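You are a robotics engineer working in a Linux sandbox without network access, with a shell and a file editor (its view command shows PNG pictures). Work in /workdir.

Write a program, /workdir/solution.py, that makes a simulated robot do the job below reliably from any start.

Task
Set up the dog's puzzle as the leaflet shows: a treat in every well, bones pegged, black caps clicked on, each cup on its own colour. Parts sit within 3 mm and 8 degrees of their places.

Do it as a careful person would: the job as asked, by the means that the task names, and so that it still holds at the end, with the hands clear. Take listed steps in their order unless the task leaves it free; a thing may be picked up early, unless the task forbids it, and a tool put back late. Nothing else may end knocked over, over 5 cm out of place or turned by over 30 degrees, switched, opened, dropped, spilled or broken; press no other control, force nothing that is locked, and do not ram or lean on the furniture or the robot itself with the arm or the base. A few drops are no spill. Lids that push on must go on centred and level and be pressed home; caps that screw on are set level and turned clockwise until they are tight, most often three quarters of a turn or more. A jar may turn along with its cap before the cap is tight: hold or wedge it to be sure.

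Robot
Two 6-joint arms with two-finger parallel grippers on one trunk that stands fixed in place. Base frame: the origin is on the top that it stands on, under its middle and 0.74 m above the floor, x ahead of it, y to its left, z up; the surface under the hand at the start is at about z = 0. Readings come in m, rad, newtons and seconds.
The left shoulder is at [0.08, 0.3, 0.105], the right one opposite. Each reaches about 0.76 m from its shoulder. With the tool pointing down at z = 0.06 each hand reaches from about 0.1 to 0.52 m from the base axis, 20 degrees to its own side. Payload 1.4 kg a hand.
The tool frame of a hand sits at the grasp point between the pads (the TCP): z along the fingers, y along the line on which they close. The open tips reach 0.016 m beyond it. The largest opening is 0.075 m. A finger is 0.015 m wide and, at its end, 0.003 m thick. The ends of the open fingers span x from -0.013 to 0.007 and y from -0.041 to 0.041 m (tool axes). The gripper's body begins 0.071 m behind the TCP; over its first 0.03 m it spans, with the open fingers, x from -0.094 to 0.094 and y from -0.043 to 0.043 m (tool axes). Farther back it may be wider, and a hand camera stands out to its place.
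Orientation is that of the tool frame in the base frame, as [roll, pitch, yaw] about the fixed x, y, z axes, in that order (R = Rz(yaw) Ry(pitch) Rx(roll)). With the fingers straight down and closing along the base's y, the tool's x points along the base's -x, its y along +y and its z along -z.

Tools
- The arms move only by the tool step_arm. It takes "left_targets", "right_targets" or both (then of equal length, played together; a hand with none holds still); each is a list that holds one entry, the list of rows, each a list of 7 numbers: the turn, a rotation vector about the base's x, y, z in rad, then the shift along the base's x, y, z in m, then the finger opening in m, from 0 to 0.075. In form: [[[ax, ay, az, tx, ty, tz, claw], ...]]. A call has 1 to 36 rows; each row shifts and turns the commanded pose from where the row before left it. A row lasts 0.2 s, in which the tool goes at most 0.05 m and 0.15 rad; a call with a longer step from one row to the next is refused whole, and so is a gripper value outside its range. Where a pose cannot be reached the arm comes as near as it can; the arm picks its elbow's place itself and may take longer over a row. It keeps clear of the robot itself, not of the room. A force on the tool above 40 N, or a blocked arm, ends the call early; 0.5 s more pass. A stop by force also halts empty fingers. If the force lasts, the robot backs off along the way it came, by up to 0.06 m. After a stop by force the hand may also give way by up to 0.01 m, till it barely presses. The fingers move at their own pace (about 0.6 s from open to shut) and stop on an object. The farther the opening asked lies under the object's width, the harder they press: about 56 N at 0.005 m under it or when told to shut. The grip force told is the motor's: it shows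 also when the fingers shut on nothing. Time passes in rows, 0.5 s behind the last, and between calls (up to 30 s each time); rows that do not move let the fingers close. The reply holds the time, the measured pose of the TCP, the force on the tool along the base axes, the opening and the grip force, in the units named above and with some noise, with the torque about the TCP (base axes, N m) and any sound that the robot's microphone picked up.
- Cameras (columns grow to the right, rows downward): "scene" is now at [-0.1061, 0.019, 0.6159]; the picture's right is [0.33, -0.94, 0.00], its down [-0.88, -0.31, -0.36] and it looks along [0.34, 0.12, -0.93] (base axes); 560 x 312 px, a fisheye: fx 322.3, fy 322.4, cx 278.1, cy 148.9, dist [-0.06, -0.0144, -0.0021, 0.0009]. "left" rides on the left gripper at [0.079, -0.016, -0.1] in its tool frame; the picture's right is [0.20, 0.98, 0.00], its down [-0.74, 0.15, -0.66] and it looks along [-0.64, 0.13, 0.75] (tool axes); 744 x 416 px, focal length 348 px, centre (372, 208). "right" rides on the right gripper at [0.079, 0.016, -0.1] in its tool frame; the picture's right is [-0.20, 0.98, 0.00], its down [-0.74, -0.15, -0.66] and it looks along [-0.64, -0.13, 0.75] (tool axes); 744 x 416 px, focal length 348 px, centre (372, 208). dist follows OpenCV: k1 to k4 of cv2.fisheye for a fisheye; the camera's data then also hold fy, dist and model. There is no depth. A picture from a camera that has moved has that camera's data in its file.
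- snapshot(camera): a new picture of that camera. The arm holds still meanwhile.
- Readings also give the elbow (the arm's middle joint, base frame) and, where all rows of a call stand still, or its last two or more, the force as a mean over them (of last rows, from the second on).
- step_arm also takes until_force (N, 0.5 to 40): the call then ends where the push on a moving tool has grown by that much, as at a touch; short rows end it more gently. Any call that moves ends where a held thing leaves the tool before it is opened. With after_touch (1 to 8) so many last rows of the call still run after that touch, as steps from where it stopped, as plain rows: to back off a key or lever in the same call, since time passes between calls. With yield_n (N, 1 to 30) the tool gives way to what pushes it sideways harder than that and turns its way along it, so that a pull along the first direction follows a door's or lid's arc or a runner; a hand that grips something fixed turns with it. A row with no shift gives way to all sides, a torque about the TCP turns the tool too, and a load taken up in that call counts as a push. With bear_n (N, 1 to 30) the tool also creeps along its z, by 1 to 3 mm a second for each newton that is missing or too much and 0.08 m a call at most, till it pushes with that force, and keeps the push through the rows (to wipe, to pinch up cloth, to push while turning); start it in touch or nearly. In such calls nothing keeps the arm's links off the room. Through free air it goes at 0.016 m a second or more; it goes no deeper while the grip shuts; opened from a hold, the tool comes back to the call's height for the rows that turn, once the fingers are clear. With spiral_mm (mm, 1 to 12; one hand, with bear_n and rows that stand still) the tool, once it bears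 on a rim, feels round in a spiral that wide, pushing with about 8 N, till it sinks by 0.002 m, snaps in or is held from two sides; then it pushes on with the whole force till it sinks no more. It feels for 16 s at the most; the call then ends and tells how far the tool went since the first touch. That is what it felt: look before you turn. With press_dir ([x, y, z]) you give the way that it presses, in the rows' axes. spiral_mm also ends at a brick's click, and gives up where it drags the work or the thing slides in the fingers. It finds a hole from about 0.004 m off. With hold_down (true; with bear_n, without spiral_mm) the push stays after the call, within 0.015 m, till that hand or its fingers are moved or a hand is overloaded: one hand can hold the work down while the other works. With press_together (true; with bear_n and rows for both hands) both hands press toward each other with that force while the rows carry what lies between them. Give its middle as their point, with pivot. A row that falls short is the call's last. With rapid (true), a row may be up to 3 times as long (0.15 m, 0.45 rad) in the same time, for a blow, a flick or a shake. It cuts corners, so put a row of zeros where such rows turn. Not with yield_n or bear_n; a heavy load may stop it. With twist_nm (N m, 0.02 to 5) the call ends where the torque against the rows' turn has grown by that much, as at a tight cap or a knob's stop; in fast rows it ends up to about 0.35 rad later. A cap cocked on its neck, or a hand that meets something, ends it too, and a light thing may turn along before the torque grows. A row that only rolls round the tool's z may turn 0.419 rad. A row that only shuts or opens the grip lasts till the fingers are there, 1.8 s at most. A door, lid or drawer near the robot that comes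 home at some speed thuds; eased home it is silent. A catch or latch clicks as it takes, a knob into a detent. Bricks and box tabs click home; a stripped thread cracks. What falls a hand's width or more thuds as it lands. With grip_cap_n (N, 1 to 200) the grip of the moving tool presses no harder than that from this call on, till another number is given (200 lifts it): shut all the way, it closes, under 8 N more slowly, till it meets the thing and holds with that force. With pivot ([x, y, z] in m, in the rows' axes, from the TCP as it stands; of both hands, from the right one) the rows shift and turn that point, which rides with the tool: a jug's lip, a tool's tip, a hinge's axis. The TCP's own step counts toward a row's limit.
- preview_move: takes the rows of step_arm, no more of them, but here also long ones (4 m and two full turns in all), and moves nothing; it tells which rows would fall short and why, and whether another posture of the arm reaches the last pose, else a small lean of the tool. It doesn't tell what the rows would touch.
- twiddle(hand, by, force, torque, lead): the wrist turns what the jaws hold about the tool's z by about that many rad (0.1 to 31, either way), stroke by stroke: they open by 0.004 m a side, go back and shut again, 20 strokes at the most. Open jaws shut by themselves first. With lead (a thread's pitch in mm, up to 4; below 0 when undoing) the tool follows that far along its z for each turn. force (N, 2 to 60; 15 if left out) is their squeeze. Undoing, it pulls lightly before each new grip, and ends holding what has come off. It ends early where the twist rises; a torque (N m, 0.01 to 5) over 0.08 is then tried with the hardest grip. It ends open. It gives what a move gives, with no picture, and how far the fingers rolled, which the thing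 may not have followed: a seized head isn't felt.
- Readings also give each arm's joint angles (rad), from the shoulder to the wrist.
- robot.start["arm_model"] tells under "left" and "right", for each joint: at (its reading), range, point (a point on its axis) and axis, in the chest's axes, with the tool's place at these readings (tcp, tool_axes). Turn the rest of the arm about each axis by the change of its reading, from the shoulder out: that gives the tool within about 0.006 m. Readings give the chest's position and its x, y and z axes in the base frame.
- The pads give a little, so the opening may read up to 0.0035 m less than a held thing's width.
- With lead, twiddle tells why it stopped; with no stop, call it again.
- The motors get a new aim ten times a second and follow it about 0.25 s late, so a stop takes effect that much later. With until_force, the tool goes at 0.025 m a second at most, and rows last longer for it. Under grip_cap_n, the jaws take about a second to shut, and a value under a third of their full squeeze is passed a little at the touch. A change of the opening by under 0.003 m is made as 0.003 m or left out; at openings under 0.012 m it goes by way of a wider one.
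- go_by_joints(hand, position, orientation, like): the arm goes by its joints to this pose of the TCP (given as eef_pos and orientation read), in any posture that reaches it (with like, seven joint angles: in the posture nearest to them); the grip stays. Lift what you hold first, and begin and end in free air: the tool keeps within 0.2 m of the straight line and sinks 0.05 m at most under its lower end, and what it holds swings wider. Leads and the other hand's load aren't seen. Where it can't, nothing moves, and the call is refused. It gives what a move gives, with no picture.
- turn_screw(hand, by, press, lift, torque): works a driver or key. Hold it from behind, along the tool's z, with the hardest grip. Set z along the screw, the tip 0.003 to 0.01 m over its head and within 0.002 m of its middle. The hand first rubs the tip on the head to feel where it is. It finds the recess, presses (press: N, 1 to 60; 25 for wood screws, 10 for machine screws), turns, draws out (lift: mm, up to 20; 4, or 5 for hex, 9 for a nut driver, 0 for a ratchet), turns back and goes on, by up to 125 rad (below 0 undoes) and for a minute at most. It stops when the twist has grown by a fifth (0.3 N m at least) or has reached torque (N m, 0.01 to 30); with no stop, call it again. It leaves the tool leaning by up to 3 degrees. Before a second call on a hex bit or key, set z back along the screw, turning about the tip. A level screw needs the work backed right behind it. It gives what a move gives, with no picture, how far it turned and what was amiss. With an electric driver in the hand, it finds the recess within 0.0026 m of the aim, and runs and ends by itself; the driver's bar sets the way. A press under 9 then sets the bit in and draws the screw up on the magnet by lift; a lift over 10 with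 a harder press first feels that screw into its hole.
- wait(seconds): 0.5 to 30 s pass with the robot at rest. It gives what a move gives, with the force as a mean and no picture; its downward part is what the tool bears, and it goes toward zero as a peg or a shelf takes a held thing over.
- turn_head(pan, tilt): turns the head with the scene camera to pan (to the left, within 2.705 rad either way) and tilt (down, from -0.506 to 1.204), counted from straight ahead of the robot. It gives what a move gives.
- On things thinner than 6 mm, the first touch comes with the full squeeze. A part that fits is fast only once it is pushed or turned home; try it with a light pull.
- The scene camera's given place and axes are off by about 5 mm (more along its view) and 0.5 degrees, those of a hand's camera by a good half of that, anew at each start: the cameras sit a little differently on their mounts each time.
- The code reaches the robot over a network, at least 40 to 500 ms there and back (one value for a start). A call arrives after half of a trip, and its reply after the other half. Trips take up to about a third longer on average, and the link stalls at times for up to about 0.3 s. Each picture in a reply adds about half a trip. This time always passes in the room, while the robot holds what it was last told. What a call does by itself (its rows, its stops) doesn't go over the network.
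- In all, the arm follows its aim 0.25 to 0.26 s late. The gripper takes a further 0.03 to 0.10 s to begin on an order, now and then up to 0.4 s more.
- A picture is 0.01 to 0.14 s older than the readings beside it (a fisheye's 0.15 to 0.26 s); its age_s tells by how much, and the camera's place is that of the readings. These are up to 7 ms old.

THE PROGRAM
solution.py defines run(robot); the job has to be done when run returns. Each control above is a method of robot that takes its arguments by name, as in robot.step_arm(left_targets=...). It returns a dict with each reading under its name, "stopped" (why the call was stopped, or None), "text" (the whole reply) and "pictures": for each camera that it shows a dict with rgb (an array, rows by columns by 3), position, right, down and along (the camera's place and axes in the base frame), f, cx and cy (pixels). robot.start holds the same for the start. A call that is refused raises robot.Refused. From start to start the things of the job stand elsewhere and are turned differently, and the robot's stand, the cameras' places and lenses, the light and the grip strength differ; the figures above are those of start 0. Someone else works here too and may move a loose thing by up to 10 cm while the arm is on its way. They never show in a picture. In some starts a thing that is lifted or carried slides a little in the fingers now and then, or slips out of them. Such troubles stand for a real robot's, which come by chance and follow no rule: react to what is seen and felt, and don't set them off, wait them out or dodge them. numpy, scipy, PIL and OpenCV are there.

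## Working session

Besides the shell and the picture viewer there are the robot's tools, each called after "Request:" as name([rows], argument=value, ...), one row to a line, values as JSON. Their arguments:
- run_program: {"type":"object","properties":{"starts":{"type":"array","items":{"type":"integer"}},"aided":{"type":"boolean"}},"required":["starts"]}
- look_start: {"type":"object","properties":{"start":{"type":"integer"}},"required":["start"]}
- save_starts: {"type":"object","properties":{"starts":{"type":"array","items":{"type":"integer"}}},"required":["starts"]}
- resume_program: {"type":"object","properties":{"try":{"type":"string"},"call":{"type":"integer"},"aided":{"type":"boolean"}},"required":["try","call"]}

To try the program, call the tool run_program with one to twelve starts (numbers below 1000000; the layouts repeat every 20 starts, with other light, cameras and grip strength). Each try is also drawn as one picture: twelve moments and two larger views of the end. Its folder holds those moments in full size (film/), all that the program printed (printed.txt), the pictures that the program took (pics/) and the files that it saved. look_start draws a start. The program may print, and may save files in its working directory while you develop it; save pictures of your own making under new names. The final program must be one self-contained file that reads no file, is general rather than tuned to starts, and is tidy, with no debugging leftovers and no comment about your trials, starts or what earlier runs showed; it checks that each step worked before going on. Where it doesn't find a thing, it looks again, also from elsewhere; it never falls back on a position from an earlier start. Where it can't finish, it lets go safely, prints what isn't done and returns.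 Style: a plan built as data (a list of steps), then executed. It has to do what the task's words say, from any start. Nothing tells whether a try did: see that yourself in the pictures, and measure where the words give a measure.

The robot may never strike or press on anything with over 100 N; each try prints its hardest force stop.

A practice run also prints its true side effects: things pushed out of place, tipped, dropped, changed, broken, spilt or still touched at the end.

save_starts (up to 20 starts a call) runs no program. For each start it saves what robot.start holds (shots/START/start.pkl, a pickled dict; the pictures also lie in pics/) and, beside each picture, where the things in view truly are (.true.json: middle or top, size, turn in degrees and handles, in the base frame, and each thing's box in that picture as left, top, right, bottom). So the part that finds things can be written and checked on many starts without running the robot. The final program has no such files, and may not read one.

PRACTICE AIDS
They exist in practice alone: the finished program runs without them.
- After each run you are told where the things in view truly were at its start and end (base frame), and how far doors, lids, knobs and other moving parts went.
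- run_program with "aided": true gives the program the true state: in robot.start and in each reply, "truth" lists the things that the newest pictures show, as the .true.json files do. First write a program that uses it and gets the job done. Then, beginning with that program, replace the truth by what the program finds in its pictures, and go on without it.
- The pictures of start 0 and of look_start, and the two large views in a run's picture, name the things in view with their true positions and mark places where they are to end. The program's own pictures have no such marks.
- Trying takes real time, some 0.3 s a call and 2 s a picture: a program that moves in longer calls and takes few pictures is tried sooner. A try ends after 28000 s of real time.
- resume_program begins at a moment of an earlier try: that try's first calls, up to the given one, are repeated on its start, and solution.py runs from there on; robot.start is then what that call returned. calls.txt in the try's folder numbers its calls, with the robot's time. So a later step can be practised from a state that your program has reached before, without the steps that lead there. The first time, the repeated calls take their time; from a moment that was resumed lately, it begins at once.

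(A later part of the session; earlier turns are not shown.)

```bash
cd /workdir; cat src/bb_shapes.py src/c_arm.py
```

```text
# ----------------------------------------------------------------------------------- the parts

class Shape:
    """A solid made of lofts (stacks of closed rings), with round marks on its faces."""
    VOXEL = 0.0005
    STRIDES = np.array([0.0015, 0.003, 0.005, 0.008, 0.012, 0.017, 0.023, 0.03])

    def __init__(self, colour, lofts, marks=(), glossy=False, spacing=0.0014):
        self.colour = colour
        self.corners = np.vstack([loft.reshape(-1, 3) for loft in lofts])
        self.low, self.high = self.corners.min(0), self.corners.max(0)
        edges = [part for loft in lofts for part in self.loft_edges(loft, spacing)]
        for centre, radius, inner in marks:
            facing = np.tile(Z * np.sign(centre[2] - self.low[2] - 0.001), (24, 1))
            edges.append(np.hstack([circle(centre, radius, 24, inner, colour), facing, -facing]))
        self.edges = np.vstack(edges)
        self.mark = self.edges[:, 10] == COLOUR_INDEX[colour]
        self.rim = glossy & (self.edges[:, 16] == 1)
        self.crease = self.rim | (np.abs(dot(self.edges[:, 11:14], self.edges[:, 14:])) < 0.3)
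        self.solid = np.zeros(self.voxel(self.high)[::-1] + 2, np.uint8)
        for loft, layer in product(lofts, range(len(self.solid))):
            z, heights = self.low[2] + (layer - 1) * self.VOXEL, loft[:, 0, 2]
            if heights[0] <= z <= heights[-1]:
                ring = np.array([np.interp(z, heights, v) for v in loft.reshape(len(loft), -1).T]).reshape(-1, 3)
                cv2.fillPoly(self.solid[layer], [np.int32(self.voxel(ring)[:, :2])], 1)
        self.solid = binary_erosion(self.solid, iterations=2)

    def voxel(self, points):
        return np.round((points - self.low) / self.VOXEL).astype(int) + 1

    def loft_edges(self, loft, spacing):
        ahead = np.roll(loft, -1, 1)
        sides = unit(np.cross(ahead[:-1] - loft[:-1], loft[1:] - loft[:-1]))
        faces = np.concatenate([[0 * loft[0] - Z], sides, [0 * loft[0] + Z]])
        for edges in ((loft, ahead, faces[:-1], faces[1:]), (loft[:-1], loft[1:], np.roll(sides, 1, 1), sides)):
            starts, ends, a, b = (v.reshape(-1, 3) for v in edges)
            counts = np.diff(np.round(np.cumsum(norm(ends - starts)) / spacing), prepend=0).astype(int)
            i = np.repeat(np.arange(len(counts)), counts)
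            parts = np.concatenate([(np.arange(n) + 0.5) / n for n in counts])[:, None]
            samples = edge(starts[i] + (ends - starts)[i] * parts, unit(ends - starts)[i], unit(a + b)[i], self.colour)
            yield np.hstack([samples, a[i], b[i]])

    def __call__(self, eye):
        """The outline as seen from an eye: silhouettes, sharp creases and marks."""
        rays = eye - self.edges[:, :3]
        a, b = dot(rays, self.edges[:, 11:14]) > 0, dot(rays, self.edges[:, 14:]) > 0
        chosen = np.where(self.mark, dot(unit(rays), self.edges[:, 11:14]) > 0.25, (a != b) | (a & self.crease))
        samples = self.edges[chosen, :11]
        samples[(a & b & self.rim)[chosen], 9] = COLOUR_INDEX["any"]
        samples[(a & b)[chosen], 10] = COLOUR_INDEX[self.colour]
        cells = self.voxel(samples[:, None, :3] + unit(rays[chosen])[:, None] * self.STRIDES[:, None])
        x, y, z = np.moveaxis(np.clip(cells, 0, np.array(self.solid.shape[::-1]) - 1), -1, 0)
        return samples[~self.solid[z, y, x].any(1)]


def turned(*profile, facets=40):
    """The loft of a round solid from its (radius, height) profile in mm."""
    return np.array([r * level(np.arange(facets) * 2 * np.pi / facets) + Z * z for r, z in profile]) / 1000


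def bone_plate(half_width=15.35, lobe=(10.0, 48.7, 12.0), tab=(42.4, 10.6), thickness=7.0):
    across, along, radius = lobe
    arc = np.linspace(-np.arccos((half_width - across) / radius), np.arccos(-across / radius), 22)
    quarter = [across, along, 0] + radius * level(arc)
    half = np.vstack([quarter, quarter[-2::-1] * [-1, 1, 1], [[-half_width, tab[1], 0], [-tab[0], tab[1], 0]]])
    ring = np.vstack([half, half[::-1] * [1, -1, 1]])
    return np.array([ring - Z * 12, ring + Z * (thickness - 12)]) / 1000


@dataclass(eq=False)
class Kind:
    """A kind of part. Its frame sits in the middle of its height, with z up its axis."""
    name: str
    shape: Shape
    width: float            # across the place where it is gripped
    floor: float            # how far down its axis the fingertips go, gripping from above
    waist: tuple            # where on its axis it is gripped from below, and its width there
    squeeze: float          # N
    bulk: list              # drums that hold it (centre, radius, half height), the gripped one first
    round: bool = True
    reversible: bool = False

    @property
    def half(self):
        return self.shape.high[2]


TAB_HOLE = np.array([-0.032, 0.0, -0.005])
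TREAT = Kind("treat", Shape("tan", [turned((9.8, -9), (11, -7.8), (11, 7.8), (9.8, 9))],
                            [(Z * z, 0.006, "marrow") for z in (-0.009, 0.009)]),
             0.022, -0.003, (-0.002, 0.022), 6.0, [(Z * 0, 0.011, 0.009)], reversible=True)
BONE = Kind("bone", Shape("ivory", [bone_plate(), turned((11.9, -5), (11.9, 12))],
                          [(Z * 0.012, 0.0053, "dark"), (TAB_HOLE, 0.0044, "dark")]),
            0.024, -0.002, (0.004, 0.024), 25.0,
            [(Z * 0.0035, 0.012, 0.0085), (TAB_HOLE - Z * 0.0035, 0.014, 0.0035)]
            + [(Y * y - Z * 0.0085, 0.023 if abs(y) > 0.04 else 0.018, 0.0035) for y in (-0.047, -0.02, 0, 0.02, 0.047)],
            round=False)
CAP = Kind("cap", Shape("glossy black", [turned((10.7, -9), (11.5, -8.2), (11.5, 7), (10.9, 8.4), (9.5, 9))],
                        [(Z * -0.009, 0.0052, "dark")]),
           0.023, -0.005, (-0.002, 0.023), 40.0, [(Z * 0, 0.0115, 0.009)])
PEG = Kind("peg", Shape("glossy orange", [turned((3.2, -19), (3.8, -18.4), (3.8, -2), (6.8, -1.99), (8.9, 0.2), (8.9, 15.9),
                                          (8, 18.1), (5.8, 19))]),
           0.018, 0.003, (0.008, 0.018), 25.0, [(Z * 0.008, 0.009, 0.011), (Z * -0.011, 0.004, 0.008)])
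CUPS = {colour: Kind(f"{colour} cup", Shape(colour, [turned((22, -21), (22, -10.2), (18.2, -2.5), (16.1, 19.5), (14.8, 21), facets=56)],
                                           glossy=True),
                     0.035, 0.003, (-0.0145, 0.044), 12.0, [(Z * 0.009, 0.018, 0.012), (Z * -0.012, 0.022, 0.009)])
        for colour in CUP_COLOURS}
KIT = {TREAT: 8, BONE: 2, CAP: 2, PEG: 2, **{cup: 1 for cup in CUPS.values()}}


@dataclass(eq=False)
class Part:
    kind: Kind
    pose: tuple
    score: float = 0.0
    doubt: float = 0.008    # how far off the pose may be
    sag: float = 0.0        # how much lower it is in the eyes of the arm that last looked at it

    @property
    def tilt(self):
        return angle_between(self.pose[1][:, 2], Z)

    @property
    def firm(self):
        """Whether it is surely there, and not just a shadow or a knot in the wood."""
        return self.doubt < 0.006 or self.score > (0.85 if self.kind in (TREAT, CAP) else 0.5)

    def columns(self):
        """Upright columns (x, y, radius, top, firmness) that hold the part."""
        up, flat = abs(np.cos(self.tilt)), np.sin(self.tilt)
        return [[*centre[:2], min(radius + half * flat, np.hypot(radius, half)) + self.doubt / 2,
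                 centre[2] + half * up + radius * flat, self.firm]
                for middle, radius, half in self.kind.bulk for centre in [carry(self.pose, middle)]]


def resting(kind, place, axes):
    """The pose of a part that has these axes and whose lowest point is at the place's height."""
    return place - Z * (kind.shape.corners @ axes[2]).min(), axes


def lying(kind, yaw):
    """The axes of a part on its side, with its top toward yaw."""
    return about_z(yaw) @ about_y(np.pi / 2 + 0.11 * (kind in CUPS.values()))


# ----------------------------------------------------------------------------------- the arms

class Trouble(Exception):
    """A step went wrong in a way that another look and another try may mend."""


class NoWay(Trouble):
    """An arm can't get somewhere; it hasn't moved."""


class Calibration:
    """Where an arm's tool truly is, from its readings.

    The unknowns are the joints' zero errors, their sag under gravity, the hand camera's mount,
    and how far the board lies from where it is taken to be.
    """
    ZERO, SAG, MOUNT, STAND = slice(0, 6), slice(6, 12), slice(12, 18), slice(18, 21)
    USUAL = np.concatenate([np.zeros(6), [0, 0.0012, 0.003, 0.008, 0.012, 0], np.zeros(9)])
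    PRIOR = spread(*[0.03] * 6, 1e-5, 0.001, 0.003, 0.008, 0.015, 0.005, *[0.003] * 3, *[0.005] * 3, 0.008, 0.008, 0.0008)
    SCATTER = np.diag([0.0004] * 3 + [0.0015] * 3) ** 2

    def __init__(self, hand):
        self.hand = hand
        self.values = self.USUAL.copy()
        self.information = self.PRIOR
        self.sightings = []
        self.mount_seen = []

    @property
    def mount(self):
        return nudged(CAMERA_MOUNT[self.hand], self.values[self.MOUNT])

    def joint_errors(self, q):
        return self.values[self.ZERO] + self.values[self.SAG] * gravity_torques(self.hand, q)

    def tool(self, q):
        return shifted(forward(self.hand, q + self.joint_errors(q)), self.values[self.STAND])

    def joints(self, pose):
        """The readings at which the tool truly has this pose."""
        q = solve_joints(self.hand, shifted(pose, -self.values[self.STAND]))
        return q - self.joint_errors(q - self.values[self.ZERO])

    def slopes(self, q):
        """How the camera's pose changes with each unknown."""
        by_joint = jacobian(self.hand, q, self.mount[0])
        return np.hstack([by_joint, by_joint * gravity_torques(self.hand, q), np.kron(np.eye(2), self.tool(q)[1]), np.eye(6, 3)])

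    def update(self):
        for _ in range(3):
            lhs, rhs = self.PRIOR.copy(), self.PRIOR @ (self.USUAL - self.values)
            for mount, doubt in self.mount_seen:
                weight = np.linalg.inv(doubt)
                lhs[self.MOUNT, self.MOUNT] += weight
                rhs[self.MOUNT] += weight @ difference(mount, self.mount)
            for q, camera, doubt in self.sightings:
                miss = difference(camera, chain(self.tool(q), self.mount))
                rows, weight = self.slopes(q), np.linalg.inv(doubt + self.SCATTER)
                weight /= (1 + miss @ weight @ miss / 40) ** (len(self.sightings) > 5)
                lhs += rows.T @ weight @ rows
                rhs += rows.T @ weight @ miss
            self.values = self.values + np.linalg.solve(lhs, rhs)
            self.information = lhs


class Arm:
    """Moves one arm to true poses. Friction leaves each joint behind its aim, so the aim leads."""
    LIMIT_MARGIN = 0.04

    def __init__(self, robot, hand):
        self.robot, self.hand = robot, hand
        self.calibration = Calibration(hand)
        self.lead = np.array([[-0.009, -0.022, -0.019, -0.014, -0.012, -0.011],
                              [0.009, 0.017, 0.013, 0.012, 0.013, 0.011]])
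        self.opening = FULL_GAP
        self.held = None
        self.heard = ""
        self.adrift = False     # whether a push or a stop has left the aim unknown
        self.refused = []       # postures that it couldn't get to
        self.read(robot.start)
        self.aim = self.q.copy()

    def read(self, reply):
        axes = Rotation.from_euler("xyz", reply[f"{self.hand}_orientation"]).as_matrix()
        q = solve_joints(self.hand, (np.array(reply[f"{self.hand}_eef_pos"]), axes))
        self.q = np.delete(reply[f"{self.hand}_joint angles"], 2) if np.isnan(q).any() else q
        self.gap = reply[f"{self.hand}_finger_gap"]
        self.force = np.array(reply[f"{self.hand}_force"])  #D
        self.heard += str(reply.get("heard", ""))
        self.reply = reply

    @property
    def pose(self):
        return self.calibration.tool(self.q)

    def joints(self, pose, spare=0.0):
        """The readings for a true pose, or None where it is out of reach."""
        q = self.calibration.joints(pose)
        return q if joint_margins(q).min() > self.LIMIT_MARGIN + spare else None

    def play(self, rows, **options):
        """Plays rows of a shift and a turn each."""
        for first in range(0, len(rows), 36):
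            call = [[float(v) for v in (*row[3:], *row[:3], self.opening)] for row in rows[first:first + 36]]
            self.read(self.robot.step_arm(**{f"{self.hand}_targets": [call]}, **options))
            if self.reply["stopped"] or "out of reach" in self.reply["text"]:
                self.adrift = True
                self.refused += [self.q] * ("out of reach" in self.reply["text"])
                raise Trouble(f"the {self.hand} arm stopped: {self.reply['stopped'] or 'out of reach'}")

    def send(self, aims):
        """Plays joint aims, one a row."""
        poses = [forward(self.hand, q) for q in [self.aim, *aims]]
        rows = []
        for a, b in zip(poses, poses[1:]):
            step = difference(b, a)
            pieces = int(np.ceil(max(norm(step[:3]) / 0.048, norm(step[3:]) / 0.145, 1e-9)))
            rows += [step / pieces] * pieces
        self.play(rows)
        self.aim = np.array(aims[-1])

    def follow(self, path):
        """Goes through joint readings, one a row, and leaves each aim where friction holds the joint best."""
        start, aim, at, aims = self.q, self.aim, self.q, []
        sense, travel = np.zeros(6), np.zeros(6)
        needed = np.ptp([start, *path], axis=0) > 0.0015
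        for q in path:
            moves = needed & (np.abs(q - at) > 0.0008)
            new_sense = np.where(moves, np.sign(q - at), sense)
            travel = np.where(new_sense == sense, travel, 0) + moves * np.abs(q - at)
            sense = new_sense
            lead = np.where(sense > 0, self.lead[1], self.lead[0])
            if not aims:
                aims.append(np.where(moves, at + 0.7 * lead, aim))
            aim = np.where(moves, q + lead, aim)
            at = np.where(moves, q, at)
            aims.append(aim)
        self.send(aims + [aim] * 4 + [at + self.lead.mean(0)])
        for j in np.flatnonzero(travel > 0.0008):
            side = int(sense[j] > 0)
            lead = np.clip((aim[j] - self.q[j]) * sense[j], 0.002, 0.045) * sense[j]
            self.lead[side, j] += 0.6 * (lead - self.lead[side, j])

    def sweep(self, stops):
        """Goes by its joints through the stops, easing in and out."""
        stops = np.array([self.q, *stops])
        lengths = [max(norm(difference(forward(self.hand, a), forward(self.hand, b))[:3]) / 0.035,
                       np.abs(a - b).max() / 0.11, 1e-3) for a, b in zip(stops, stops[1:])]
        marks = np.concatenate([[0], np.cumsum(lengths)])
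        count = int(np.ceil(marks[-1])) + 2
        pace = np.minimum(np.minimum(np.arange(count) + 0.7, np.arange(count)[::-1] + 0.4), 2)
        at = np.cumsum(pace) / pace.sum() * marks[-1]
        self.follow(np.stack([np.interp(at, marks, stops[:, j]) for j in range(6)], 1))

    def slide(self, pose, pace=0.008):
        """Goes in a straight line to a true pose, at pace metres a row."""
        start = self.pose
        step = difference(pose, start)
        count = int(np.ceil(max(norm(step[:3]) / pace, norm(step[3:]) / 0.08, 1e-9)))
        path = [self.calibration.joints(nudged(start, step * part)) for part in np.arange(1, count + 1) / count]
        if joint_margins(np.array(path)).min() < 0.02:
            raise Trouble(f"a pose is out of the {self.hand} arm's reach")
        self.follow(path)

    def settle(self, pose, point=PAD, within=0.0005):
        """Slides to a true pose, and trims the joints that best bring a point of the tool home."""
        weights = np.array([1, 1, 0.6, 0.07, 0.07, 0.05])
        if norm(difference(pose, self.pose) * weights) > 0.002:
            self.slide(pose)
        for _ in range(3):
            miss = difference(chain(pose, (point, np.eye(3))), chain(self.pose, (point, np.eye(3)))) * weights
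            log('   settle', miss[:3] / weights[:3] * 1000, np.degrees(miss[3:] / weights[3:]))  #D
            slopes, options = jacobian(self.hand, self.q, point) * weights[:, None], []
            for chosen in np.array(list(product((0, 1), repeat=6))):
                change = np.linalg.lstsq(slopes * chosen, miss, rcond=1e-3)[0]
                scatter = norm(slopes.T) * chosen * (0.0016 + 0.1 * np.abs(change))
                options.append((norm(np.append(miss - slopes @ change, scatter)), change))
            left, change = min(options, key=lambda option: option[0])
            if norm(miss) < within or left > 0.9 * norm(miss):
                return
            self.follow([self.q + change])

    def as_read(self, shift):
        """A true shift of the tool, as the readings would tell it."""
        slopes = jacobian(self.hand, self.q + self.calibration.joint_errors(self.q))
        return jacobian(self.hand, self.q) @ np.linalg.solve(slopes, np.append(shift, np.zeros(3)))

    def bear(self, force, rows, sideways=np.zeros(3), **options):
        """Lets the tool creep straight down till it pushes with the force."""
        self.adrift = True
        try:
            self.play([self.as_read(sideways) / rows] * rows, bear_n=force, press_dir=self.as_read(-Z)[:3].tolist(), **options)
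        except Trouble as trouble:
            log('   bear:', trouble)  #D
            if "spiral_mm" not in options:
                raise
        log('   bear', force, options, self.force, self.reply['text'].split('head pan, tilt')[1].split('\n', 1)[1:])  #D

    def rise(self, height):
        """Goes straight up. If the aim is unknown, it is then set afresh."""
        if not self.adrift:
            return self.slide(shifted(self.pose, Z * height))
        goal = self.pose[0][2] + height
        with suppress(Trouble):
            for _ in range(3):
                left = goal - self.pose[0][2]
                if left > 0.006:
                    rows = int(left / 0.008) + 2
                    self.play([self.as_read(Z * (left + 0.006)) / rows] * rows)
        self.aim = self.q + self.lead.mean(0)
        position, axes = forward(self.hand, self.aim)
        self.read(self.robot.go_by_joints(hand=self.hand, position=position.tolist(),
                                          orientation=Rotation.from_matrix(axes).as_euler("xyz").tolist(),
                                          like=list(self.reply[f"{self.hand}_joint angles"])))
        self.adrift = False
        log('   resync', 'short %.1f' % ((goal - self.pose[0][2]) * 1000), self.lead.ravel() * 1000)  #D

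    def set_fingers(self, opening, rows=3, **options):
        self.opening = float(np.clip(opening, 0, FULL_GAP))
        self.play([np.zeros(6)] * rows, **options)

    def look(self):
        picture = self.robot.snapshot(camera=self.hand)["pictures"][self.hand]
        view = View(picture, chain(self.pose, self.calibration.mount))
        hide_fingers(view, self.pose, self.gap)
        return view

    def fit_mount(self, view):
        """Learns the camera's mount from where the empty fingers show in a view."""
        own = copy(view)
        own.pose, own.hidden = self.calibration.mount, np.zeros_like(view.hidden)
        fit = fit_outline([own], finger_outline(self.gap), ORIGIN, spread(*[0.004] * 3, *[0.005] * 3), (12, 8, 5, 3, 2))
        if fit.score > 0.35:
            self.calibration.mount_seen.append(camera_seen(own, fit, ORIGIN))
            self.calibration.update()
        return fit
```

```bash
cd /workdir; cat src/e_room.py src/f_moves.py
```

```text
# ------------------------------------------------------------------------------- keeping clear

def strewn(corners, spacing):
    """Points along a chain of corners."""
    corners = np.array(corners, float)
    return np.vstack([np.linspace(a, b, int(norm(b - a) / spacing) + 2) for a, b in zip(corners, corners[1:])])


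SHADOW_ROOM = 0.004     # the least room that is reckoned round a thing which may not be there
FAR_TIP, FAR_KINK = BACK_TIP * [0, 1, 1] - X * 0.0079, BACK_KINK * [0, 1, 1] - X * 0.029
FINGER_POINTS = np.vstack([strewn(edge, 0.008) for edge in (
    [PAD_ROOT_NEAR, PAD_TIP_NEAR, PAD_TIP_FAR, PAD_ROOT_FAR],
    [BACK_HEEL, BACK_ROOT, BACK_KINK, BACK_TIP, FAR_TIP, FAR_KINK, BACK_ROOT - X * 0.058, BACK_HEEL - X * 0.065],
    [(BACK_TIP + FAR_TIP) / 2, (BACK_KINK + FAR_KINK) / 2, BACK_ROOT - X * 0.03])])
BODY_POINTS = np.array([*product(np.linspace(-0.094, 0.01, 6), np.linspace(-0.06, 0.06, 6), [-0.071]),
                        *product([-0.102], np.linspace(-0.06, 0.06, 5), [-0.06]),
                        *product((-0.096, -0.044, 0.012), (-0.06, 0.0, 0.06), [-0.1]),
                        *product((0.062, 0.096), (-0.032, 0.0, 0.032), (-0.087, -0.122)),
                        *product((-0.09, 0.03), (-0.04, 0.04), (-0.16, -0.2))])


def hand_points(gap):
    return np.vstack([on_finger(FINGER_POINTS, 1, gap), on_finger(FINGER_POINTS, -1, gap), BODY_POINTS])


def to_segment(points, a, b):
    along = np.clip((points - a) @ (b - a) / ((b - a) @ (b - a)), 0, 1)
    return norm(points - a - along[..., None] * (b - a))


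def outside(*excesses):
    """Distance to a solid from how far a point lies beyond each of its bounds; below 0 inside."""
    return np.sqrt(sum(np.maximum(e, 0) ** 2 for e in excesses)) + np.minimum(np.maximum.reduce(excesses), 0)


def to_box(points, box):
    return outside(*(np.abs(carry(inverse(box[0]), points)) - box[1]).T)


@dataclass
class Room:
    """What stands in the way: columns (as of a part), boxes (pose, half sizes), rods (a, b, radius), and the mat's box."""
    columns: np.ndarray
    boxes: list
    rods: list = ()
    mat: tuple = None

    def distances(self, points, floor=0.0, reach=0.04):
        """How far each point is from the nearest thing but the mat; columns beyond the reach may be left out."""
        nearest = points[:, 2] - floor
        for box in self.boxes:
            nearest = np.minimum(nearest, to_box(points, box))
        for a, b, radius in self.rods:
            nearest = np.minimum(nearest, to_segment(points, a, b) - radius)
        radii = reach + self.columns[:, 2:3]
        near = self.columns[((self.columns[:, :2] + radii > points[:, :2].min(0))
                             & (self.columns[:, :2] - radii < points[:, :2].max(0))).all(1)]
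        low = points[:, 2] < near[:, 3].max(initial=-1) + reach
        if low.any():
            x, y, z = points[low].T[:, :, None]
            gaps = outside(np.hypot(x - near[:, 0], y - near[:, 1]) - near[:, 2], z - near[:, 3])
            gaps = np.where(near[:, 4], gaps, np.maximum(gaps, SHADOW_ROOM))
            nearest[low] = np.minimum(nearest[low], gaps.min(1))
        return nearest


TRUNK = Room(np.array([[0, 0, 0.048, 0.048, True]] + [[*arm_base(hand)[:2], 0.03, 0.1, True] for hand in SIDE]),
             [((arm_base(hand) * [1, 1, 0], np.eye(3)), np.array([0.033, 0.102, 0.054])) for hand in SIDE],
             [(np.array([0.016, 0.0, 0.05]), np.array([-0.192, 0.0, 0.5]), 0.024)]
             + [(arm_base(hand) + Z * 0.02, arm_base(hand) + Z * 0.03, 0.04) for hand in SIDE])
SHELL_POINTS = {hand: np.array([*product(np.linspace(-0.091, 0, 7), np.linspace(-0.061, 0.061, 5), (-0.06, -0.1)),
                                *product((0.074, 0.091), np.array([-0.03, -0.018, -0.007]) * side, (-0.105, -0.133)),
                                *product((-0.088, -0.035), (-0.04, 0.04), (-0.13, -0.16, -0.2))]) for hand, side in SIDE.items()}


def room_to_spare(room, arm, q, points):
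    """The distances from points of the tool to the room and the trunk, and to the mat."""
    points = carry(arm.calibration.tool(q), points)
    return np.minimum(room.distances(points), TRUNK.distances(points, floor=-1)), to_box(points, room.mat)


def room_to_itself(hand, q, gap):
    """How far the hand is from where the robot, which goes by its readings, keeps it clear of itself."""
    pose, (base, shoulder, elbow, *_), axes = links(hand, q)
    points = carry(pose, np.vstack([on_finger(FINGER_POINTS, 1, gap), on_finger(FINGER_POINTS, -1, gap), SHELL_POINTS[hand]]))
    inner = 0.019 * np.cross(axes[1], unit(elbow - shoulder))
    return min(TRUNK.distances(points, floor=-1).min() - 0.006,
               to_segment(points, shoulder + inner, elbow + inner).min() - 0.034,
               norm(points - (0.35 * base + 0.65 * shoulder + Z * 0.0245)).min() - 0.048)


# --------------------------------------------------------------------------- grasps and routes

FINGER_PLAY = 0.012
RISE = 0.04     # how far the hand lifts a part before it travels
HOVER = 0.012   # how far above the board's fittings a part arrives


class Grasps:
    """Ways to grip a part: tool poses in the part's frame, by grasp and by spin round the axis of a round part.

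    Each option is a tool pose, the part's width there, and a cost.
    """

    def __init__(self, kind, options):
        points, axes, self.widths, self.costs = map(np.array, zip(*options))
        spins = np.array([about_z(a) for a in np.arange(24 if kind.round else 1) * np.pi / 12])
        self.points, self.axes = np.einsum("sij,gj->gsi", spins, points), spins @ axes[:, None]


def grasp_options(kind):
    yaws = np.arange(1 if kind.round else 24) * np.pi / 12
    for pitch, yaw in product(np.radians(range(-175, 181, 5) if kind.round else range(-20, 41, 10)), yaws):
        axes = tool_axes(yaw, pitch)
        drop = max(axes[2] @ (PAD - corner) for corner in (PAD_TIP_NEAR, PAD_TIP_FAR))
        height, width = (kind.floor + drop, kind.width) if abs(pitch) < 1.7 else kind.waist
        yield Z * height - axes @ PAD, axes, width, 0.4 * min(abs(pitch - 0.15), 1.0) ** 2
    for side, (short, cost) in product((1, -1) if kind in (TREAT, CAP) else (), ((0.0, 0.2), (0.007, 0.6))):
        axes = about_x(side * np.pi / 2)
        yield -axes @ (PAD + Z * short), axes, 2 * kind.half, cost


GRASPS = {kind: Grasps(kind, grasp_options(kind)) for kind in KIT}


def backed_off(tool, distance):
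    """The tool pose moved away from a part, halfway between straight up and back along the fingers."""
    return shifted(tool, unit(Z - tool[1][:, 2]) * distance)


def tightness(spare, least, enough):
    """Grows from 0 toward 1 as the room to spare shrinks, and is inf below the least."""
    return np.where(spare < least, np.inf, np.maximum(1 - spare / enough, 0) ** 2)


def crowding(arm, room, tool, gap, rise):
    """How tight the room is for the open hand at a pose and on its way there. A fingertip may brush the mat's edge."""
    points, cost = hand_points(gap), 0.0
    is_finger = points[:, 2] > -0.03
    for pose in (tool, shifted(tool, Z * 0.005), backed_off(tool, RISE / 2), backed_off(tool, RISE), shifted(tool, Z * rise)):
        q = arm.joints(pose)
        if q is None:
            return np.inf
        spare, over_mat = room_to_spare(room, arm, q, points)
        body, own = np.minimum(spare, over_mat)[~is_finger].min(), room_to_itself(arm.hand, q, gap)
        cost = max(cost, tightness(spare[is_finger].min(), 0.001, 0.0015 if pose is tool else 0.008) * 4
                   + tightness(over_mat[is_finger].min(), -0.006, 0.002) * 0.25
                   + tightness(body, 0.0005, 0.018) * 2.5 + tightness(body, 0.0005, SHADOW_ROOM) * 5
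                   + tightness(own, 0.003, 0.025) * 4 + tightness(own, 0.003, 0.009) * 10)
        if cost == np.inf:
            break
    return cost


class Station:
    """A pose at which a part is to be taken or let go, and what each grasp costs there.

    A cost is only a lower bound until tool() has checked the room for that grasp.
    """
    SOFT_MARGINS = np.array([0.3, 0.3, 0.5, 0.25, 0.3, 0.35])

    def __init__(self, grasps, pose, room, floor=0.0, rest=None, step=None):
        self.grasps, self.pose, self.room, self.floor, self.rest, self.step = grasps, pose, room, floor, rest, step
        self.rise = step.entry - step.fall + HOVER if step else RISE
        self.tables, self.tools = {}, {}

    def table(self, arm):
        """By grasp and spin, the arm's strain and its sum with the nearness of the floor; by grasp, the cost."""
        if arm not in self.tables:
            points, axes = carry(self.pose, self.grasps.points), self.pose[1] @ self.grasps.axes
            lean, most = np.arccos(np.clip(-axes[..., 2, 2], -1, 1)), self.step.lean if self.step else 1.1
            strains, upright = np.full(lean.shape, np.inf), lean < most
            points, axes, lean = points[upright], axes[upright], lean[upright]
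            strains[upright] = 0.5 * lean**2 + (lean / most) ** 4 + 6 * axes[:, 2, 1] ** 2 + self.strain(arm, points, axes)
            if self.rest is None:
                camera_rise = axes[:, 2] @ unit(CAMERA_MOUNT[arm.hand][0] - PAD)
                strains[upright] += 2 * tightness(camera_rise, 0.2 if self.step else -1, 0.55)
            bounds = strains.copy()
            bounds[upright] += tightness(points[:, 2] + (axes[:, 2] @ BODY_POINTS.T).min(1) - self.floor, SHADOW_ROOM, 0.018) * 2.5
            self.tables[arm] = strains, bounds, bounds.min(1)
        return self.tables[arm]

    def strain(self, arm, points, axes):
        """How awkward tool poses are for an arm, at the part and above it. It likes to stay as it is."""
        values, cost = arm.calibration.values, 0.0
        for up in (0, self.rise):
            q = solve_joints(arm.hand, (points + Z * up - values[Calibration.STAND], axes)) - values[Calibration.ZERO]
            cost += tightness(joint_margins(q), 0.09, self.SOFT_MARGINS).sum(1) + 0.04 * np.nan_to_num(q[:, 5]) ** 2
            cost += 3 * sum(np.abs(q - refused).max(1) < 0.25 for refused in arm.refused)
        if norm(arm.pose[0] - self.pose[0]) < 0.08:
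            cost -= 0.7 * (np.einsum("nij,ij", axes, arm.pose[1]) > 1 + 2 * np.cos(0.3))
        return cost

    def costs(self, arm):
        return self.table(arm)[2]

    def tool(self, arm, grasp):
        """The tool pose of a grasp at its best spin."""
        if (arm, grasp) not in self.tools:
            (strains, bounds, costs), best = self.table(arm), (np.inf, None)
            for spin in np.argsort(bounds[grasp]):
                if bounds[grasp, spin] >= best[0]:
                    break
                tool = chain(self.pose, (self.grasps.points[grasp, spin], self.grasps.axes[grasp, spin]))
                cost = strains[grasp, spin] + crowding(arm, self.room, tool, self.grasps.widths[grasp] + FINGER_PLAY, self.rise)
                best = min(best, (max(cost, bounds[grasp, spin]), tool), key=lambda option: option[0])
            costs[grasp], self.tools[arm, grasp] = best
        return self.tools[arm, grasp]


@dataclass
class Move:
    """Taking a part at one station and letting it go at another."""
    arm: Arm
    grasp: int
    source: Station
    goal: Station

    @property
    def take(self):
        return self.source.tool(self.arm, self.grasp)

    @property
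    def leave(self):
        return self.goal.tool(self.arm, self.grasp)

    @property
    def width(self):
        return self.source.grasps.widths[self.grasp]

    @property
    def cost(self):
        if self.take is None or self.leave is None:
            return np.inf
        return (self.source.costs(self.arm) + self.source.grasps.costs + self.goal.costs(self.arm))[self.grasp]


def likeliest_way(arms, sources, goal, stopovers):
    """The moves to the goal that are cheapest as far as is known: their cost, their tolls, and the moves.

    A stopover is a station to let go at, the station at which the part then rests, and a toll.
    """
    def costs(stations):
        return np.array([[station.costs(arm) for arm in arms] for station in stations])

    leaves, takes, tolls = zip((goal, goal, 0.0), *stopovers)
    leaving, taking = costs(leaves), costs(takes) + goal.grasps.costs
    to_go = leaving[0]
    for _ in range(3):
        after = np.append(0.0, (tolls + (taking + to_go).min((1, 2)))[1:])
        to_go = (leaving + after[:, None, None]).min(0)
    least, toll, moves = (costs(sources) + goal.grasps.costs + to_go).min(), 0.0, []
    while least < np.inf and not (moves and moves[-1].goal is goal):
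        totals = costs(sources) + goal.grasps.costs + to_go
        source, arm, grasp = np.unravel_index(totals.argmin(), totals.shape)
        stop = (leaving[:, arm, grasp] + after).argmin()
        moves.append(Move(arms[arm], grasp, sources[source], leaves[stop]))
        sources, toll = [takes[stop]], toll + tolls[stop]
    return least, toll, moves


def best_way(arms, sources, goal, stopovers=()):
    """The cost and the moves of a cheap way to the goal for which there is room."""
    best = np.inf, []
    for tried in range(600):
        least, cost, moves = likeliest_way(arms, sources, goal, stopovers)
        if least >= best[0] - 0.005 * tried:
            break
        for move in moves:
            cost += move.cost if cost < best[0] else np.inf
        best = min(best, (cost, moves), key=lambda way: way[0])
    log('  way %.2f after %d' % (best[0], tried), [(m.arm.hand[0], int(m.grasp), np.int32(m.goal.pose[0][:2] * 1000).tolist()) for m in best[1]])  #D
    return best


def viewpoints(arm, target, least):
    """Postures in which the hand camera sees a point beyond the fingers, from no nearer than least.

    Gives the joints, the camera's places, and how poor each view is.
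    """
    grid = np.meshgrid(np.arange(-0.9, 0.95, 0.15), np.arange(0.13, 0.52, 0.04), (0.1, 0.135, 0.17, 0.22, 0.28),
                       np.arange(-1.8, 1.85, 0.3), np.arange(-0.45, 0.95, 0.15))
    aside, radius, height, yaw, lean = (values.ravel() for values in grid)
    base, values, mount = arm_base(arm.hand), arm.calibration.values, arm.calibration.mount
    bearing = heading(target - base) + aside
    positions = base * [1, 1, 0] + level(bearing) * radius[:, None] + Z * height[:, None]
    axes = Rotation.from_euler("ZY", np.stack([bearing + yaw, np.pi - lean], 1)).as_matrix()
    eyes = positions + axes @ mount[0]
    local = np.einsum("nij,ni->nj", axes, target - eyes) @ mount[1]
    off_centre = norm((local[:, :2] / np.maximum(local[:, 2:], 0.01) - [0, -0.24]) * [1, 3.5])
    q = solve_joints(arm.hand, (positions - values[Calibration.STAND], axes)) - values[Calibration.ZERO]
    good = (off_centre < 0.6) & (norm(local) > least) & (joint_margins(q).min(1) > 0.15) & (q[:, 0] < 1.9)
    slant = 1 - unit(eyes - target)[:, 2]
    return q[good], eyes[good], (norm(local) + 0.08 * off_centre + 0.02 * np.abs(q[:, 5]) + 0.6 * slant**2)[good]


def is_roomy(arm, q, room):
    return min(np.min(room_to_spare(room, arm, q, hand_points(FULL_GAP))), room_to_itself(arm.hand, q, FULL_GAP)) > 0.035


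def tucked(arm, bearing, radius=0.27, height=0.2, lean=0.33):
    """The joints with the hand drawn in and up; the bearing counts outward from straight ahead."""
    yaw = bearing * SIDE[arm.hand]
    return arm.joints((arm_base(arm.hand) * [1, 1, 0] + level(yaw) * radius + Z * height, tool_axes(yaw, lean)))


def ways_out(arm, q):
    """Chains of stops that lead up and away from a posture."""
    position, axes = arm.calibration.tool(q)
    across = level(heading(position - arm_base(arm.hand)) - np.pi / 2)
    raised = (arm.joints((position + Z * 0.05, turn(across * lean) @ axes), 0.05) for lean in np.arange(0, 0.7, 0.1))
    raised = [stop for stop in raised if stop is not None][:1]
    bearing = max(-q[0], -1.2)
    tucks = [tucked(arm, bearing), tucked(arm, bearing, 0.35, 0.23, 0.7)]
    ways = [[], raised] + [[stop, np.append(0.9, stop[1:])] for stop in raised if stop[0] > 1.2]
    return ways + [way + [tuck] for tuck in tucks if tuck is not None for way in ways]


def route(arm, goal, room):
    """The stops of a short way to the goal's joints that keeps the hand and what it holds well clear."""
    def spare(q):
        return min(np.min(room_to_spare(room, arm, q, points)), room_to_itself(arm.hand, q, gap) - 0.004)

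    def leg(a, b):
        key = a.tobytes() + b.tobytes()
        if key not in legs:
            length = np.abs(a - b) @ [0.3, 0.3, 0.3, 0.2, 0.15, 0.08]
            spares = np.array([spare(q) for q in np.linspace(a, b, int(length / 0.02) + 3)[1:]])
            legs[key] = length + 0.03 + 0.5 * tightness(spares, least, 0.03).sum()
        return legs[key]

    def cost(stops):
        return sum(map(leg, [arm.q] + stops, stops))

    gap = max(arm.gap, arm.opening)
    points = hand_points(gap)
    if arm.held:
        corners = arm.held.kind.shape.corners
        points = np.vstack([points, carry(arm.held.pose, corners[::len(corners) // 60])])
    legs, least = {}, min(0.008, spare(arm.q) - 0.002, spare(goal) - 0.002)
    best = [goal]
    if cost(best) > 0.25:
        best = min((out + back[::-1] + [goal] for out in ways_out(arm, arm.q) for back in ways_out(arm, goal)), key=cost)
    if cost(best) == np.inf:
        arm.refused.append(goal)
        raise NoWay(f"the {arm.hand} arm has no free way")
    return best
```

```bash
cd /workdir; sed -n 1,330p src/g_job.py
```

```text
# ------------------------------------------------------------------------------------ the plan

@dataclass(eq=False)
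class Step:
    """One part and its seat, which is given in the board's frame."""
    name: str
    kind: Kind
    seat: np.ndarray
    entry: float            # how far above its seat the part meets the board or what is on it
    lean: float             # how far the hand may lean as it puts the part in
    push: float = 0.0       # N to bring it home
    fall: float = 0.0       # how far it sinks by itself when it is let go
    sunk: float = 0.0       # how much of its height is then out of sight
    bone: "Step" = None     # the bone that it goes on or through
    snapped: bool = False
    placed: bool = False    # whether the part has been let go on its seat
    done: bool = False


def make_plan(ring_colours):
    """The leaflet's steps, in its order."""
    wells = sorted([(well, 0.0) for well in BONE_WELLS] + [(ring, COLLAR_HEIGHT) for ring in RINGS], key=lambda w: (-w[0][0], w[0][1]))
    treats = [Step(f"treat {i}", TREAT, well - Z * 0.012, entry=0.021 + rim, lean=1.15, fall=0.018 + rim)
              for i, (well, rim) in enumerate(wells, 1)]
    bones = [Step(f"bone {i}", BONE, post + Z * 0.012, entry=POST_HEIGHT, lean=0.55, push=4.0) for i, post in enumerate(POSTS, 1)]
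    caps = [Step(f"cap {i}", CAP, post + Z * 0.034, entry=0.011, lean=0.45, push=20.0, bone=bone)
            for i, (post, bone) in enumerate(zip(POSTS, bones), 1)]
    pegs = [Step(f"peg {i}", PEG, hole + Z * 0.0075, entry=0.0185, lean=0.8, push=4.0, sunk=0.018, bone=bone)
            for i, (hole, bone) in enumerate(zip(PEG_HOLES, bones), 1)]
    cups = [Step(f"{colour} cup", CUPS[colour], RINGS[ring_colours.index(colour)] + Z * 0.021, entry=COLLAR_HEIGHT,
                 lean=0.55, push=3.0, sunk=0.005) for colour in CUP_COLOURS]
    return treats + bones + caps + pegs + cups


# ------------------------------------------------------------------------------------- the job

class Job:
    PARKED = np.array([-2.4, 0.35, 0.95, 1.35, np.pi / 2, 0.0])     # joints: behind the head camera's view
    ACROSS = np.array([0.45, 0.03, 1.45, 1.34, np.pi / 2, 0.0])     # joints: off what a parked arm hides
    SURE = 0.4                      # the score of a fit that can be trusted
    ATTEMPTS = 15

    def __init__(self, robot):
        self.robot = robot
        self.arms = [Arm(robot, hand) for hand in SIDE]
        self.board = self.outline = self.table = self.head = None
        self.plan, self.loose, self.calibrated = [], [], []
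        self.refuted = []           # spots where a close look found nothing
        self.in_vain = []           # the camera's place and the point, of looks that found nothing
        self.stuck = []             # parts that the hands couldn't get at
        self.move = None            # the move for which a part was last taken
        self.stale = True           # whether things may have moved since the last survey

    # What is where

    def seat(self, step, board=None):
        return chain(board or self.board, (step.seat, np.eye(3)))

    def seated(self):
        return [Part(step.kind, self.seat(step), doubt=0.0) for step in self.plan if step.done]

    def room(self, *without):
        fixtures = [(post, POST_RADIUS, POST_HEIGHT) for post in POSTS] + [(ring, COLLAR_RADIUS, COLLAR_HEIGHT) for ring in RINGS]
        columns = [[*carry(self.board, foot)[:2], radius, BOARD_TOP + height, True] for foot, radius, height in fixtures]
        unchecked = [Part(step.kind, self.seat(step), 1.0, 0.0) for step in self.plan if step.placed and not step.done]
        others = [part for part in self.loose + unchecked if part.score > 0.3 and not any(overlap(part, other) for other in without)]
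        for part in self.seated() + others:
            columns += part.columns()
        return Room(np.array(columns + self.table.columns), self.table.boxes + [board_box(self.board)], mat=self.table.mat)

    def likely(self, kind):
        return [part for part in self.loose if part.kind is kind and part.score > self.SURE]

    def head_view(self, posture):
        for arm in sorted(self.arms, key=lambda arm: -arm.q[0]):
            self.park(arm, posture)
        self.robot.wait(seconds=0.5)
        view = View(self.robot.snapshot(camera="scene")["pictures"]["scene"], self.head)
        for arm in self.arms:
            hide_arm(view, arm.hand, arm.q)
        return view

    def survey(self, thorough=False):
        """Finds the board and the loose parts with the head camera; parts that it may have missed are kept."""
        if self.table is None:
            self.robot.turn_head(pan=0.0, tilt=1.05)
        views = [self.head_view(posture) for posture in (self.ACROSS, self.PARKED)[not thorough:]][::-1]
        if self.table is None:
            self.learn_table(views)
            views = [view.seen_from(self.head) for view in views]
        else:
            self.find_board_again(views[0])
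        spots = [part for view in views for part in self.spot(view, KIT)]
        spots += [Part(part.kind, part.pose, min(part.score, 0.45), max(part.doubt, 0.005)) for part in self.loose
                  if part.doubt < 0.006 or not any(view.shows(view.project(part.pose[0]), 12) for view in views)]
        self.loose, self.stale = [], False
        for part in sorted(spots, key=lambda part: -part.score):
            if not any(overlap(part, other) for other in self.loose if other.kind is part.kind):
                self.loose.append(part)
        keep('survey', views[0], self.loose, self)  #D

    def learn_table(self, views):
        found = find_board(views[0])
        if found is None:
            raise Trouble("the board is not in view")
        self.outline = board_outline(found[1])
        fit = fit_board(views[0], self.outline, found[0], spread(0.02, 0.02, 0.006, 0.009, 0.009, 0.1), 10, (-0.04, 0, 0.04))
        self.board = level_pose(fit.pose, BOARD_TOP)
        self.head = camera_seen(views[0], fit, self.board)[0]
        self.table = Table([view.seen_from(self.head) for view in views], self.board)
        self.plan = make_plan(found[1])
        log('board', self.board[0] * 1000, np.degrees(heading(self.board[1][:, 0])), fit.score)  #D

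    def find_board_again(self, view):
        """Follows the board if it has been shifted."""
        view, prior = self.without_parts(view), spread(0.05, 0.05, 0.0005, 0.003, 0.003, 0.2)
        here = fit_board(view, self.outline, self.board, prior, 4)
        if here.score < self.SURE:
            there = fit_board(view, self.outline, self.board, prior, 64, np.arange(-0.4, 0.41, 0.05))
            here = max(here, there, key=lambda fit: fit.score)
        d = difference(here.pose, self.board); log(' board again %.2f' % here.score, d[:3] * 1000, np.degrees(d[3:]))  #D
        if here.score > self.SURE and norm(carry(here.pose, POSTS + RINGS) - carry(self.board, POSTS + RINGS)).max() > 0.003:
            self.board = level_pose(here.pose, BOARD_TOP)

    def spot(self, view, kinds):
        """The parts that a view may show; a spot where a close look found nothing counts for less."""
        parts = spot_parts(view, kinds, self.table, self.board, self.seated(), untouched=self.move is None)
        for part in parts:
            part.score *= 0.5 ** sum(overlap(part, other) and part.kind is other.kind for other in self.refuted)
        return parts

    def search(self, kinds):
        """Looks over the table with the hand cameras, first at doubtful spots, till no part of these kinds is missing."""
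        def missing():
            return [kind for kind in kinds if len(self.likely(kind)) < sum(step.kind is kind and not step.done for step in self.plan)]

        def doubtful(parts):
            known = self.seated() + [part for part in self.loose if part.score > 0.5 or part.doubt < 0.006] + tried
            return sorted((part for part in parts if part.kind in missing() and part.score > 0.2
                           and not any(overlap(part, other) for other in known + self.likely(part.kind))),
                          key=lambda part: -part.score)

        tried, grid = [], MAP[::20, ::20][(self.table.top & ~self.table.trunk & ~self.table.clutter)[::20, ::20]]
        grid = grid[(np.minimum(*(norm(grid - arm_base(hand)) for hand in SIDE)) < 0.58) & (grid[:, 0] > 0)]
        targets = np.vstack([part.pose[0] for part in doubtful(self.loose)[:2]] + sorted(grid, key=lambda point: norm(point - self.board[0])))
        while len(targets) and missing():
            target, targets = targets[0], targets[1:]
            with suppress(NoWay):
                view = self.face(target, 0.22).look()
                spots = [part for part in self.spot(view, missing()) + self.loose if in_sight(view, part.pose[0])]
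                keep('survey', view, spots, self)  #D
                for _ in range(5):
                    for spot in doubtful(spots)[:1]:
                        tried.append(spot)
                        part = measure(view, spot, 0.015, self.table, self.board)
                        log('  search', spot.kind.name, '%.2f %.2f' % (spot.score, part.score), part.pose[0] * 1000)  #D
                        if part.score > self.SURE and not any(overlap(part, other) for other in self.likely(part.kind)):
                            part.doubt = 0.005
                            self.loose = [other for other in self.loose if not overlap(part, other)] + [part]
                targets = targets[~in_sight(view, targets)]

    # Getting about

    def travel(self, arm, goal):
        """Takes an arm by a free way to a pose or to joint angles."""
        q = arm.joints(goal) if isinstance(goal, tuple) else goal
        if q is None:
            raise NoWay(f"a pose is out of the {arm.hand} arm's reach")
        arm.sweep(route(arm, q, self.room()))

    def park(self, arm, posture=PARKED):
        if np.abs(posture - arm.q).max() < 0.06:
            return
        if self.table is None:
            arm.sweep([tucked(arm, -arm.q[0]), posture])
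        else:
            self.travel(arm, posture)

    def use(self, arm):
        """Gets the other arm out of the way, and this one calibrated."""
        for other in self.arms:
            if other is not arm:
                self.park(other)
        if arm not in self.calibrated:
            self.calibrate(arm)
            self.calibrated.append(arm)

    def face(self, target, least=0.17):
        """Takes a hand camera to where it sees a point well, and from where it hasn't looked in vain. Gives that arm."""
        room, options = self.room(), []
        for arm in self.arms:
            q, eyes, costs = viewpoints(arm, target, least)
            sight = target + unit(eyes - target)[:, None] * np.linspace(0.035, 0.11, 8)[:, None]
            if len(q):
                costs += 0.1 * (room.distances(sight.reshape(-1, 3)).reshape(len(q), -1).min(1) < 0.006)
            for eye, point in self.in_vain:
                costs += 0.1 * (norm(eyes - eye) < 0.08) * (norm(target - point) < 0.03)
            options += zip(costs + 0.2 * norm(target - arm_base(arm.hand)), [arm] * len(q), q)
        options.sort(key=lambda option: option[0])
        for arm, q in islice(((arm, q) for _, arm, q in options if is_roomy(arm, q, room)), 5):
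            self.use(arm)
            arm.opening = FULL_GAP
            with suppress(NoWay):
                self.travel(arm, q)
                return arm
        raise NoWay("no hand camera gets near enough")

    def calibrate(self, arm):
        """Looks at the board from the postures that tell most about the arm."""
        calibration, room = arm.calibration, self.room()
        postures, _, costs = viewpoints(arm, self.board[0], 0.22)
        best = np.argsort(costs)[:(costs < 0.52).sum()]
        options = [(postures[i], costs[i]) for i in best[::1 + len(best) // 150] if is_roomy(arm, postures[i], room)]

        def gain(option):
            slopes, noise = calibration.slopes(option[0]), calibration.SCATTER * (1 + (option[1] / 0.34) ** 4)
            return np.linalg.slogdet(noise + slopes @ np.linalg.solve(calibration.information, slopes.T))[1] \
                - np.linalg.slogdet(noise)[1]

        for attempt in range(14):
            seen = len(calibration.sightings)
            if seen == 7 or not options:
                break
            option = max(options, key=gain if seen else lambda option: -option[1])
            options = [other for other in options if np.abs(other[0] - option[0]).max() > 0.2]
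            arm.opening = (FULL_GAP, 0.03)[attempt % 2]
            try:
                self.travel(arm, option[0])
            except NoWay:
                continue
            view = arm.look()
            arm.fit_mount(view)
            view.pose = chain(arm.pose, calibration.mount)
            fit = fit_board(self.without_parts(view), self.outline, self.board, spread(*[0.03] * 3, *[0.1] * 3),
                            72 if seen < 2 else 30, np.arange(-0.09, 0.1, 0.03))
            if fit.score > 0.35:
                calibration.sightings.append((arm.q, *camera_seen(view, fit, self.board)))
                calibration.update()
            log(' calib', arm.hand, '%.2f' % fit.score, difference(fit.pose, self.board)[:3] * 1000)  #D
        if len(calibration.sightings) < 4:
            raise Trouble(f"the {arm.hand} camera doesn't make out the board")

    def without_parts(self, view, but=None):
        """The view with the seated parts masked; for a look at one of them, only those that stand higher."""
        view = view.seen_from(view.pose)
        for step in self.plan:
            if step.done and step is not but and step.kind not in (TREAT, BONE if but else None):
                view.hide(carry(self.seat(step), step.kind.shape.corners), margin=3)
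        return view

    # Choosing a move

    def stations(self, part, room):
        flips = (0, np.pi) if part.kind.reversible and part.tilt > 1 else (0,)
        return [Station(GRASPS[part.kind], (part.pose[0], part.pose[1] @ about_x(flip)), room) for flip in flips]

    def goal(self, step, room, grasps=None):
        """The station where the step's part is let go."""
        return Station(grasps or GRASPS[step.kind], shifted(self.seat(step), Z * step.fall), room, step=step)

    def free_spots(self, part, room):
        """Flat places, well apart, with the most room for a part and the hand round it."""
        radius = norm(part.kind.shape.corners[:, :2]).max()
        spots = MAP[::10, ::10][(~grown(~self.table.top | self.table.clutter, 51))[::10, ::10]]
        spots = spots[within(self.table.mat, spots, -radius - 0.02) | ~within(self.table.mat, spots, radius + 0.025)]
        spots[:, 2] = MAT_TOP * within(self.table.mat, spots)
        spare = np.minimum(*(r.distances(spots + Z * 0.005, floor=-1, reach=0.1) for r in (room, TRUNK))) - radius
        reach = np.minimum(*(norm((spots - arm_base(hand))[:, :2]) for hand in SIDE))
        merit = np.minimum(spare, 0.06) - 0.3 * np.abs(reach - 0.31) - 0.1 * norm(spots - self.board[0]) + spots[:, 2]
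        chosen = []
        for i in np.argsort(-merit):
            if spare[i] > 0.022 and spots[i, 0] > 0.08 and all(norm(spots[i] - other) > 0.055 for other in chosen):
                chosen.append(spots[i])
        return chosen[:16]

    def stopovers(self, part, room):
        """Where the part may be left and taken anew. A part that is let go at a slant settles flat."""
        kind, yaws = part.kind, np.arange(8) * np.pi / 4
        if not kind.round:
            ways = [(axes, [axes]) for axes in attitudes(kind, False)]
        else:
            ways = [(np.eye(3), [np.eye(3)] + [about_z(yaw) @ about_y(0.42) for yaw in yaws if kind is not PEG])]
            ways += [(lying(kind, yaw), [lying(kind, yaw) @ about_y(slant) for slant in (0, -0.35, 0.35)]) for yaw in yaws]
        for spot, (axes, slanted) in product(self.free_spots(part, room), ways):
            rest = Part(kind, resting(kind, spot, axes))
            takes = self.stations(rest, room)
            for i, slant in enumerate(slanted):
                leave = Station(GRASPS[kind], resting(kind, spot, slant), room, spot[2], rest.pose)
                toll = 1.5 + norm(spot - part.pose[0]) + 0.3 * (spot[2] == 0) + 0.3 * (i > 0) + 0.3 * rest.tilt + 2 * (kind is PEG)
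                yield from ((leave, take, toll) for take in takes)

    def choose_move(self, part, step, *ignored):
        """The move that seats the part, or else one that leaves it better placed, or None."""
        room = self.room(part, Part(step.kind, self.seat(step)), *ignored)
        sources, goal = self.stations(part, room), self.goal(step, room)
        cost, moves = best_way(self.arms, sources, goal)
        if cost > 3.0:
            cost, moves = min((cost, moves), best_way(self.arms, sources, goal, list(self.stopovers(part, room))),
                              key=lambda way: way[0])
        return moves[0] if moves else None

    def move_aside(self, part, hindered):
        """A move that takes a part out of another's way, or None."""
        room = self.room(part)
        sources = self.stations(part, room)
        goals = [(likeliest_way(self.arms, sources, leave, ())[0] + toll, leave) for leave, _, toll in self.stopovers(part, room)
                 if norm(leave.pose[0] - hindered.pose[0]) > 0.2]
        for _, goal in sorted(goals, key=lambda option: option[0])[:12]:
            for move in best_way(self.arms, sources, goal)[1]:
                return move
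        return None

    def choose_part(self, step):
        """The handiest of the likeliest loose parts of the step's kind. Looks again, and from elsewhere, if there is none."""
        def cost(part):
            strain = likeliest_way(self.arms, self.stations(part, room), goal, ())[0]
            return min(strain, 5) + 12 * max(0.75 - part.score, 0) + 6 * sum(overlap(part, other) for other in self.stuck)

        if not self.likely(step.kind):
            self.survey(thorough=True)
        if not self.likely(step.kind):
            self.search([step.kind])
        if not self.likely(step.kind):
            raise Trouble(f"no {step.kind.name} is to be seen")
        room = self.room()
        goal = self.goal(step, room)
        return min(self.likely(step.kind), key=cost)
```

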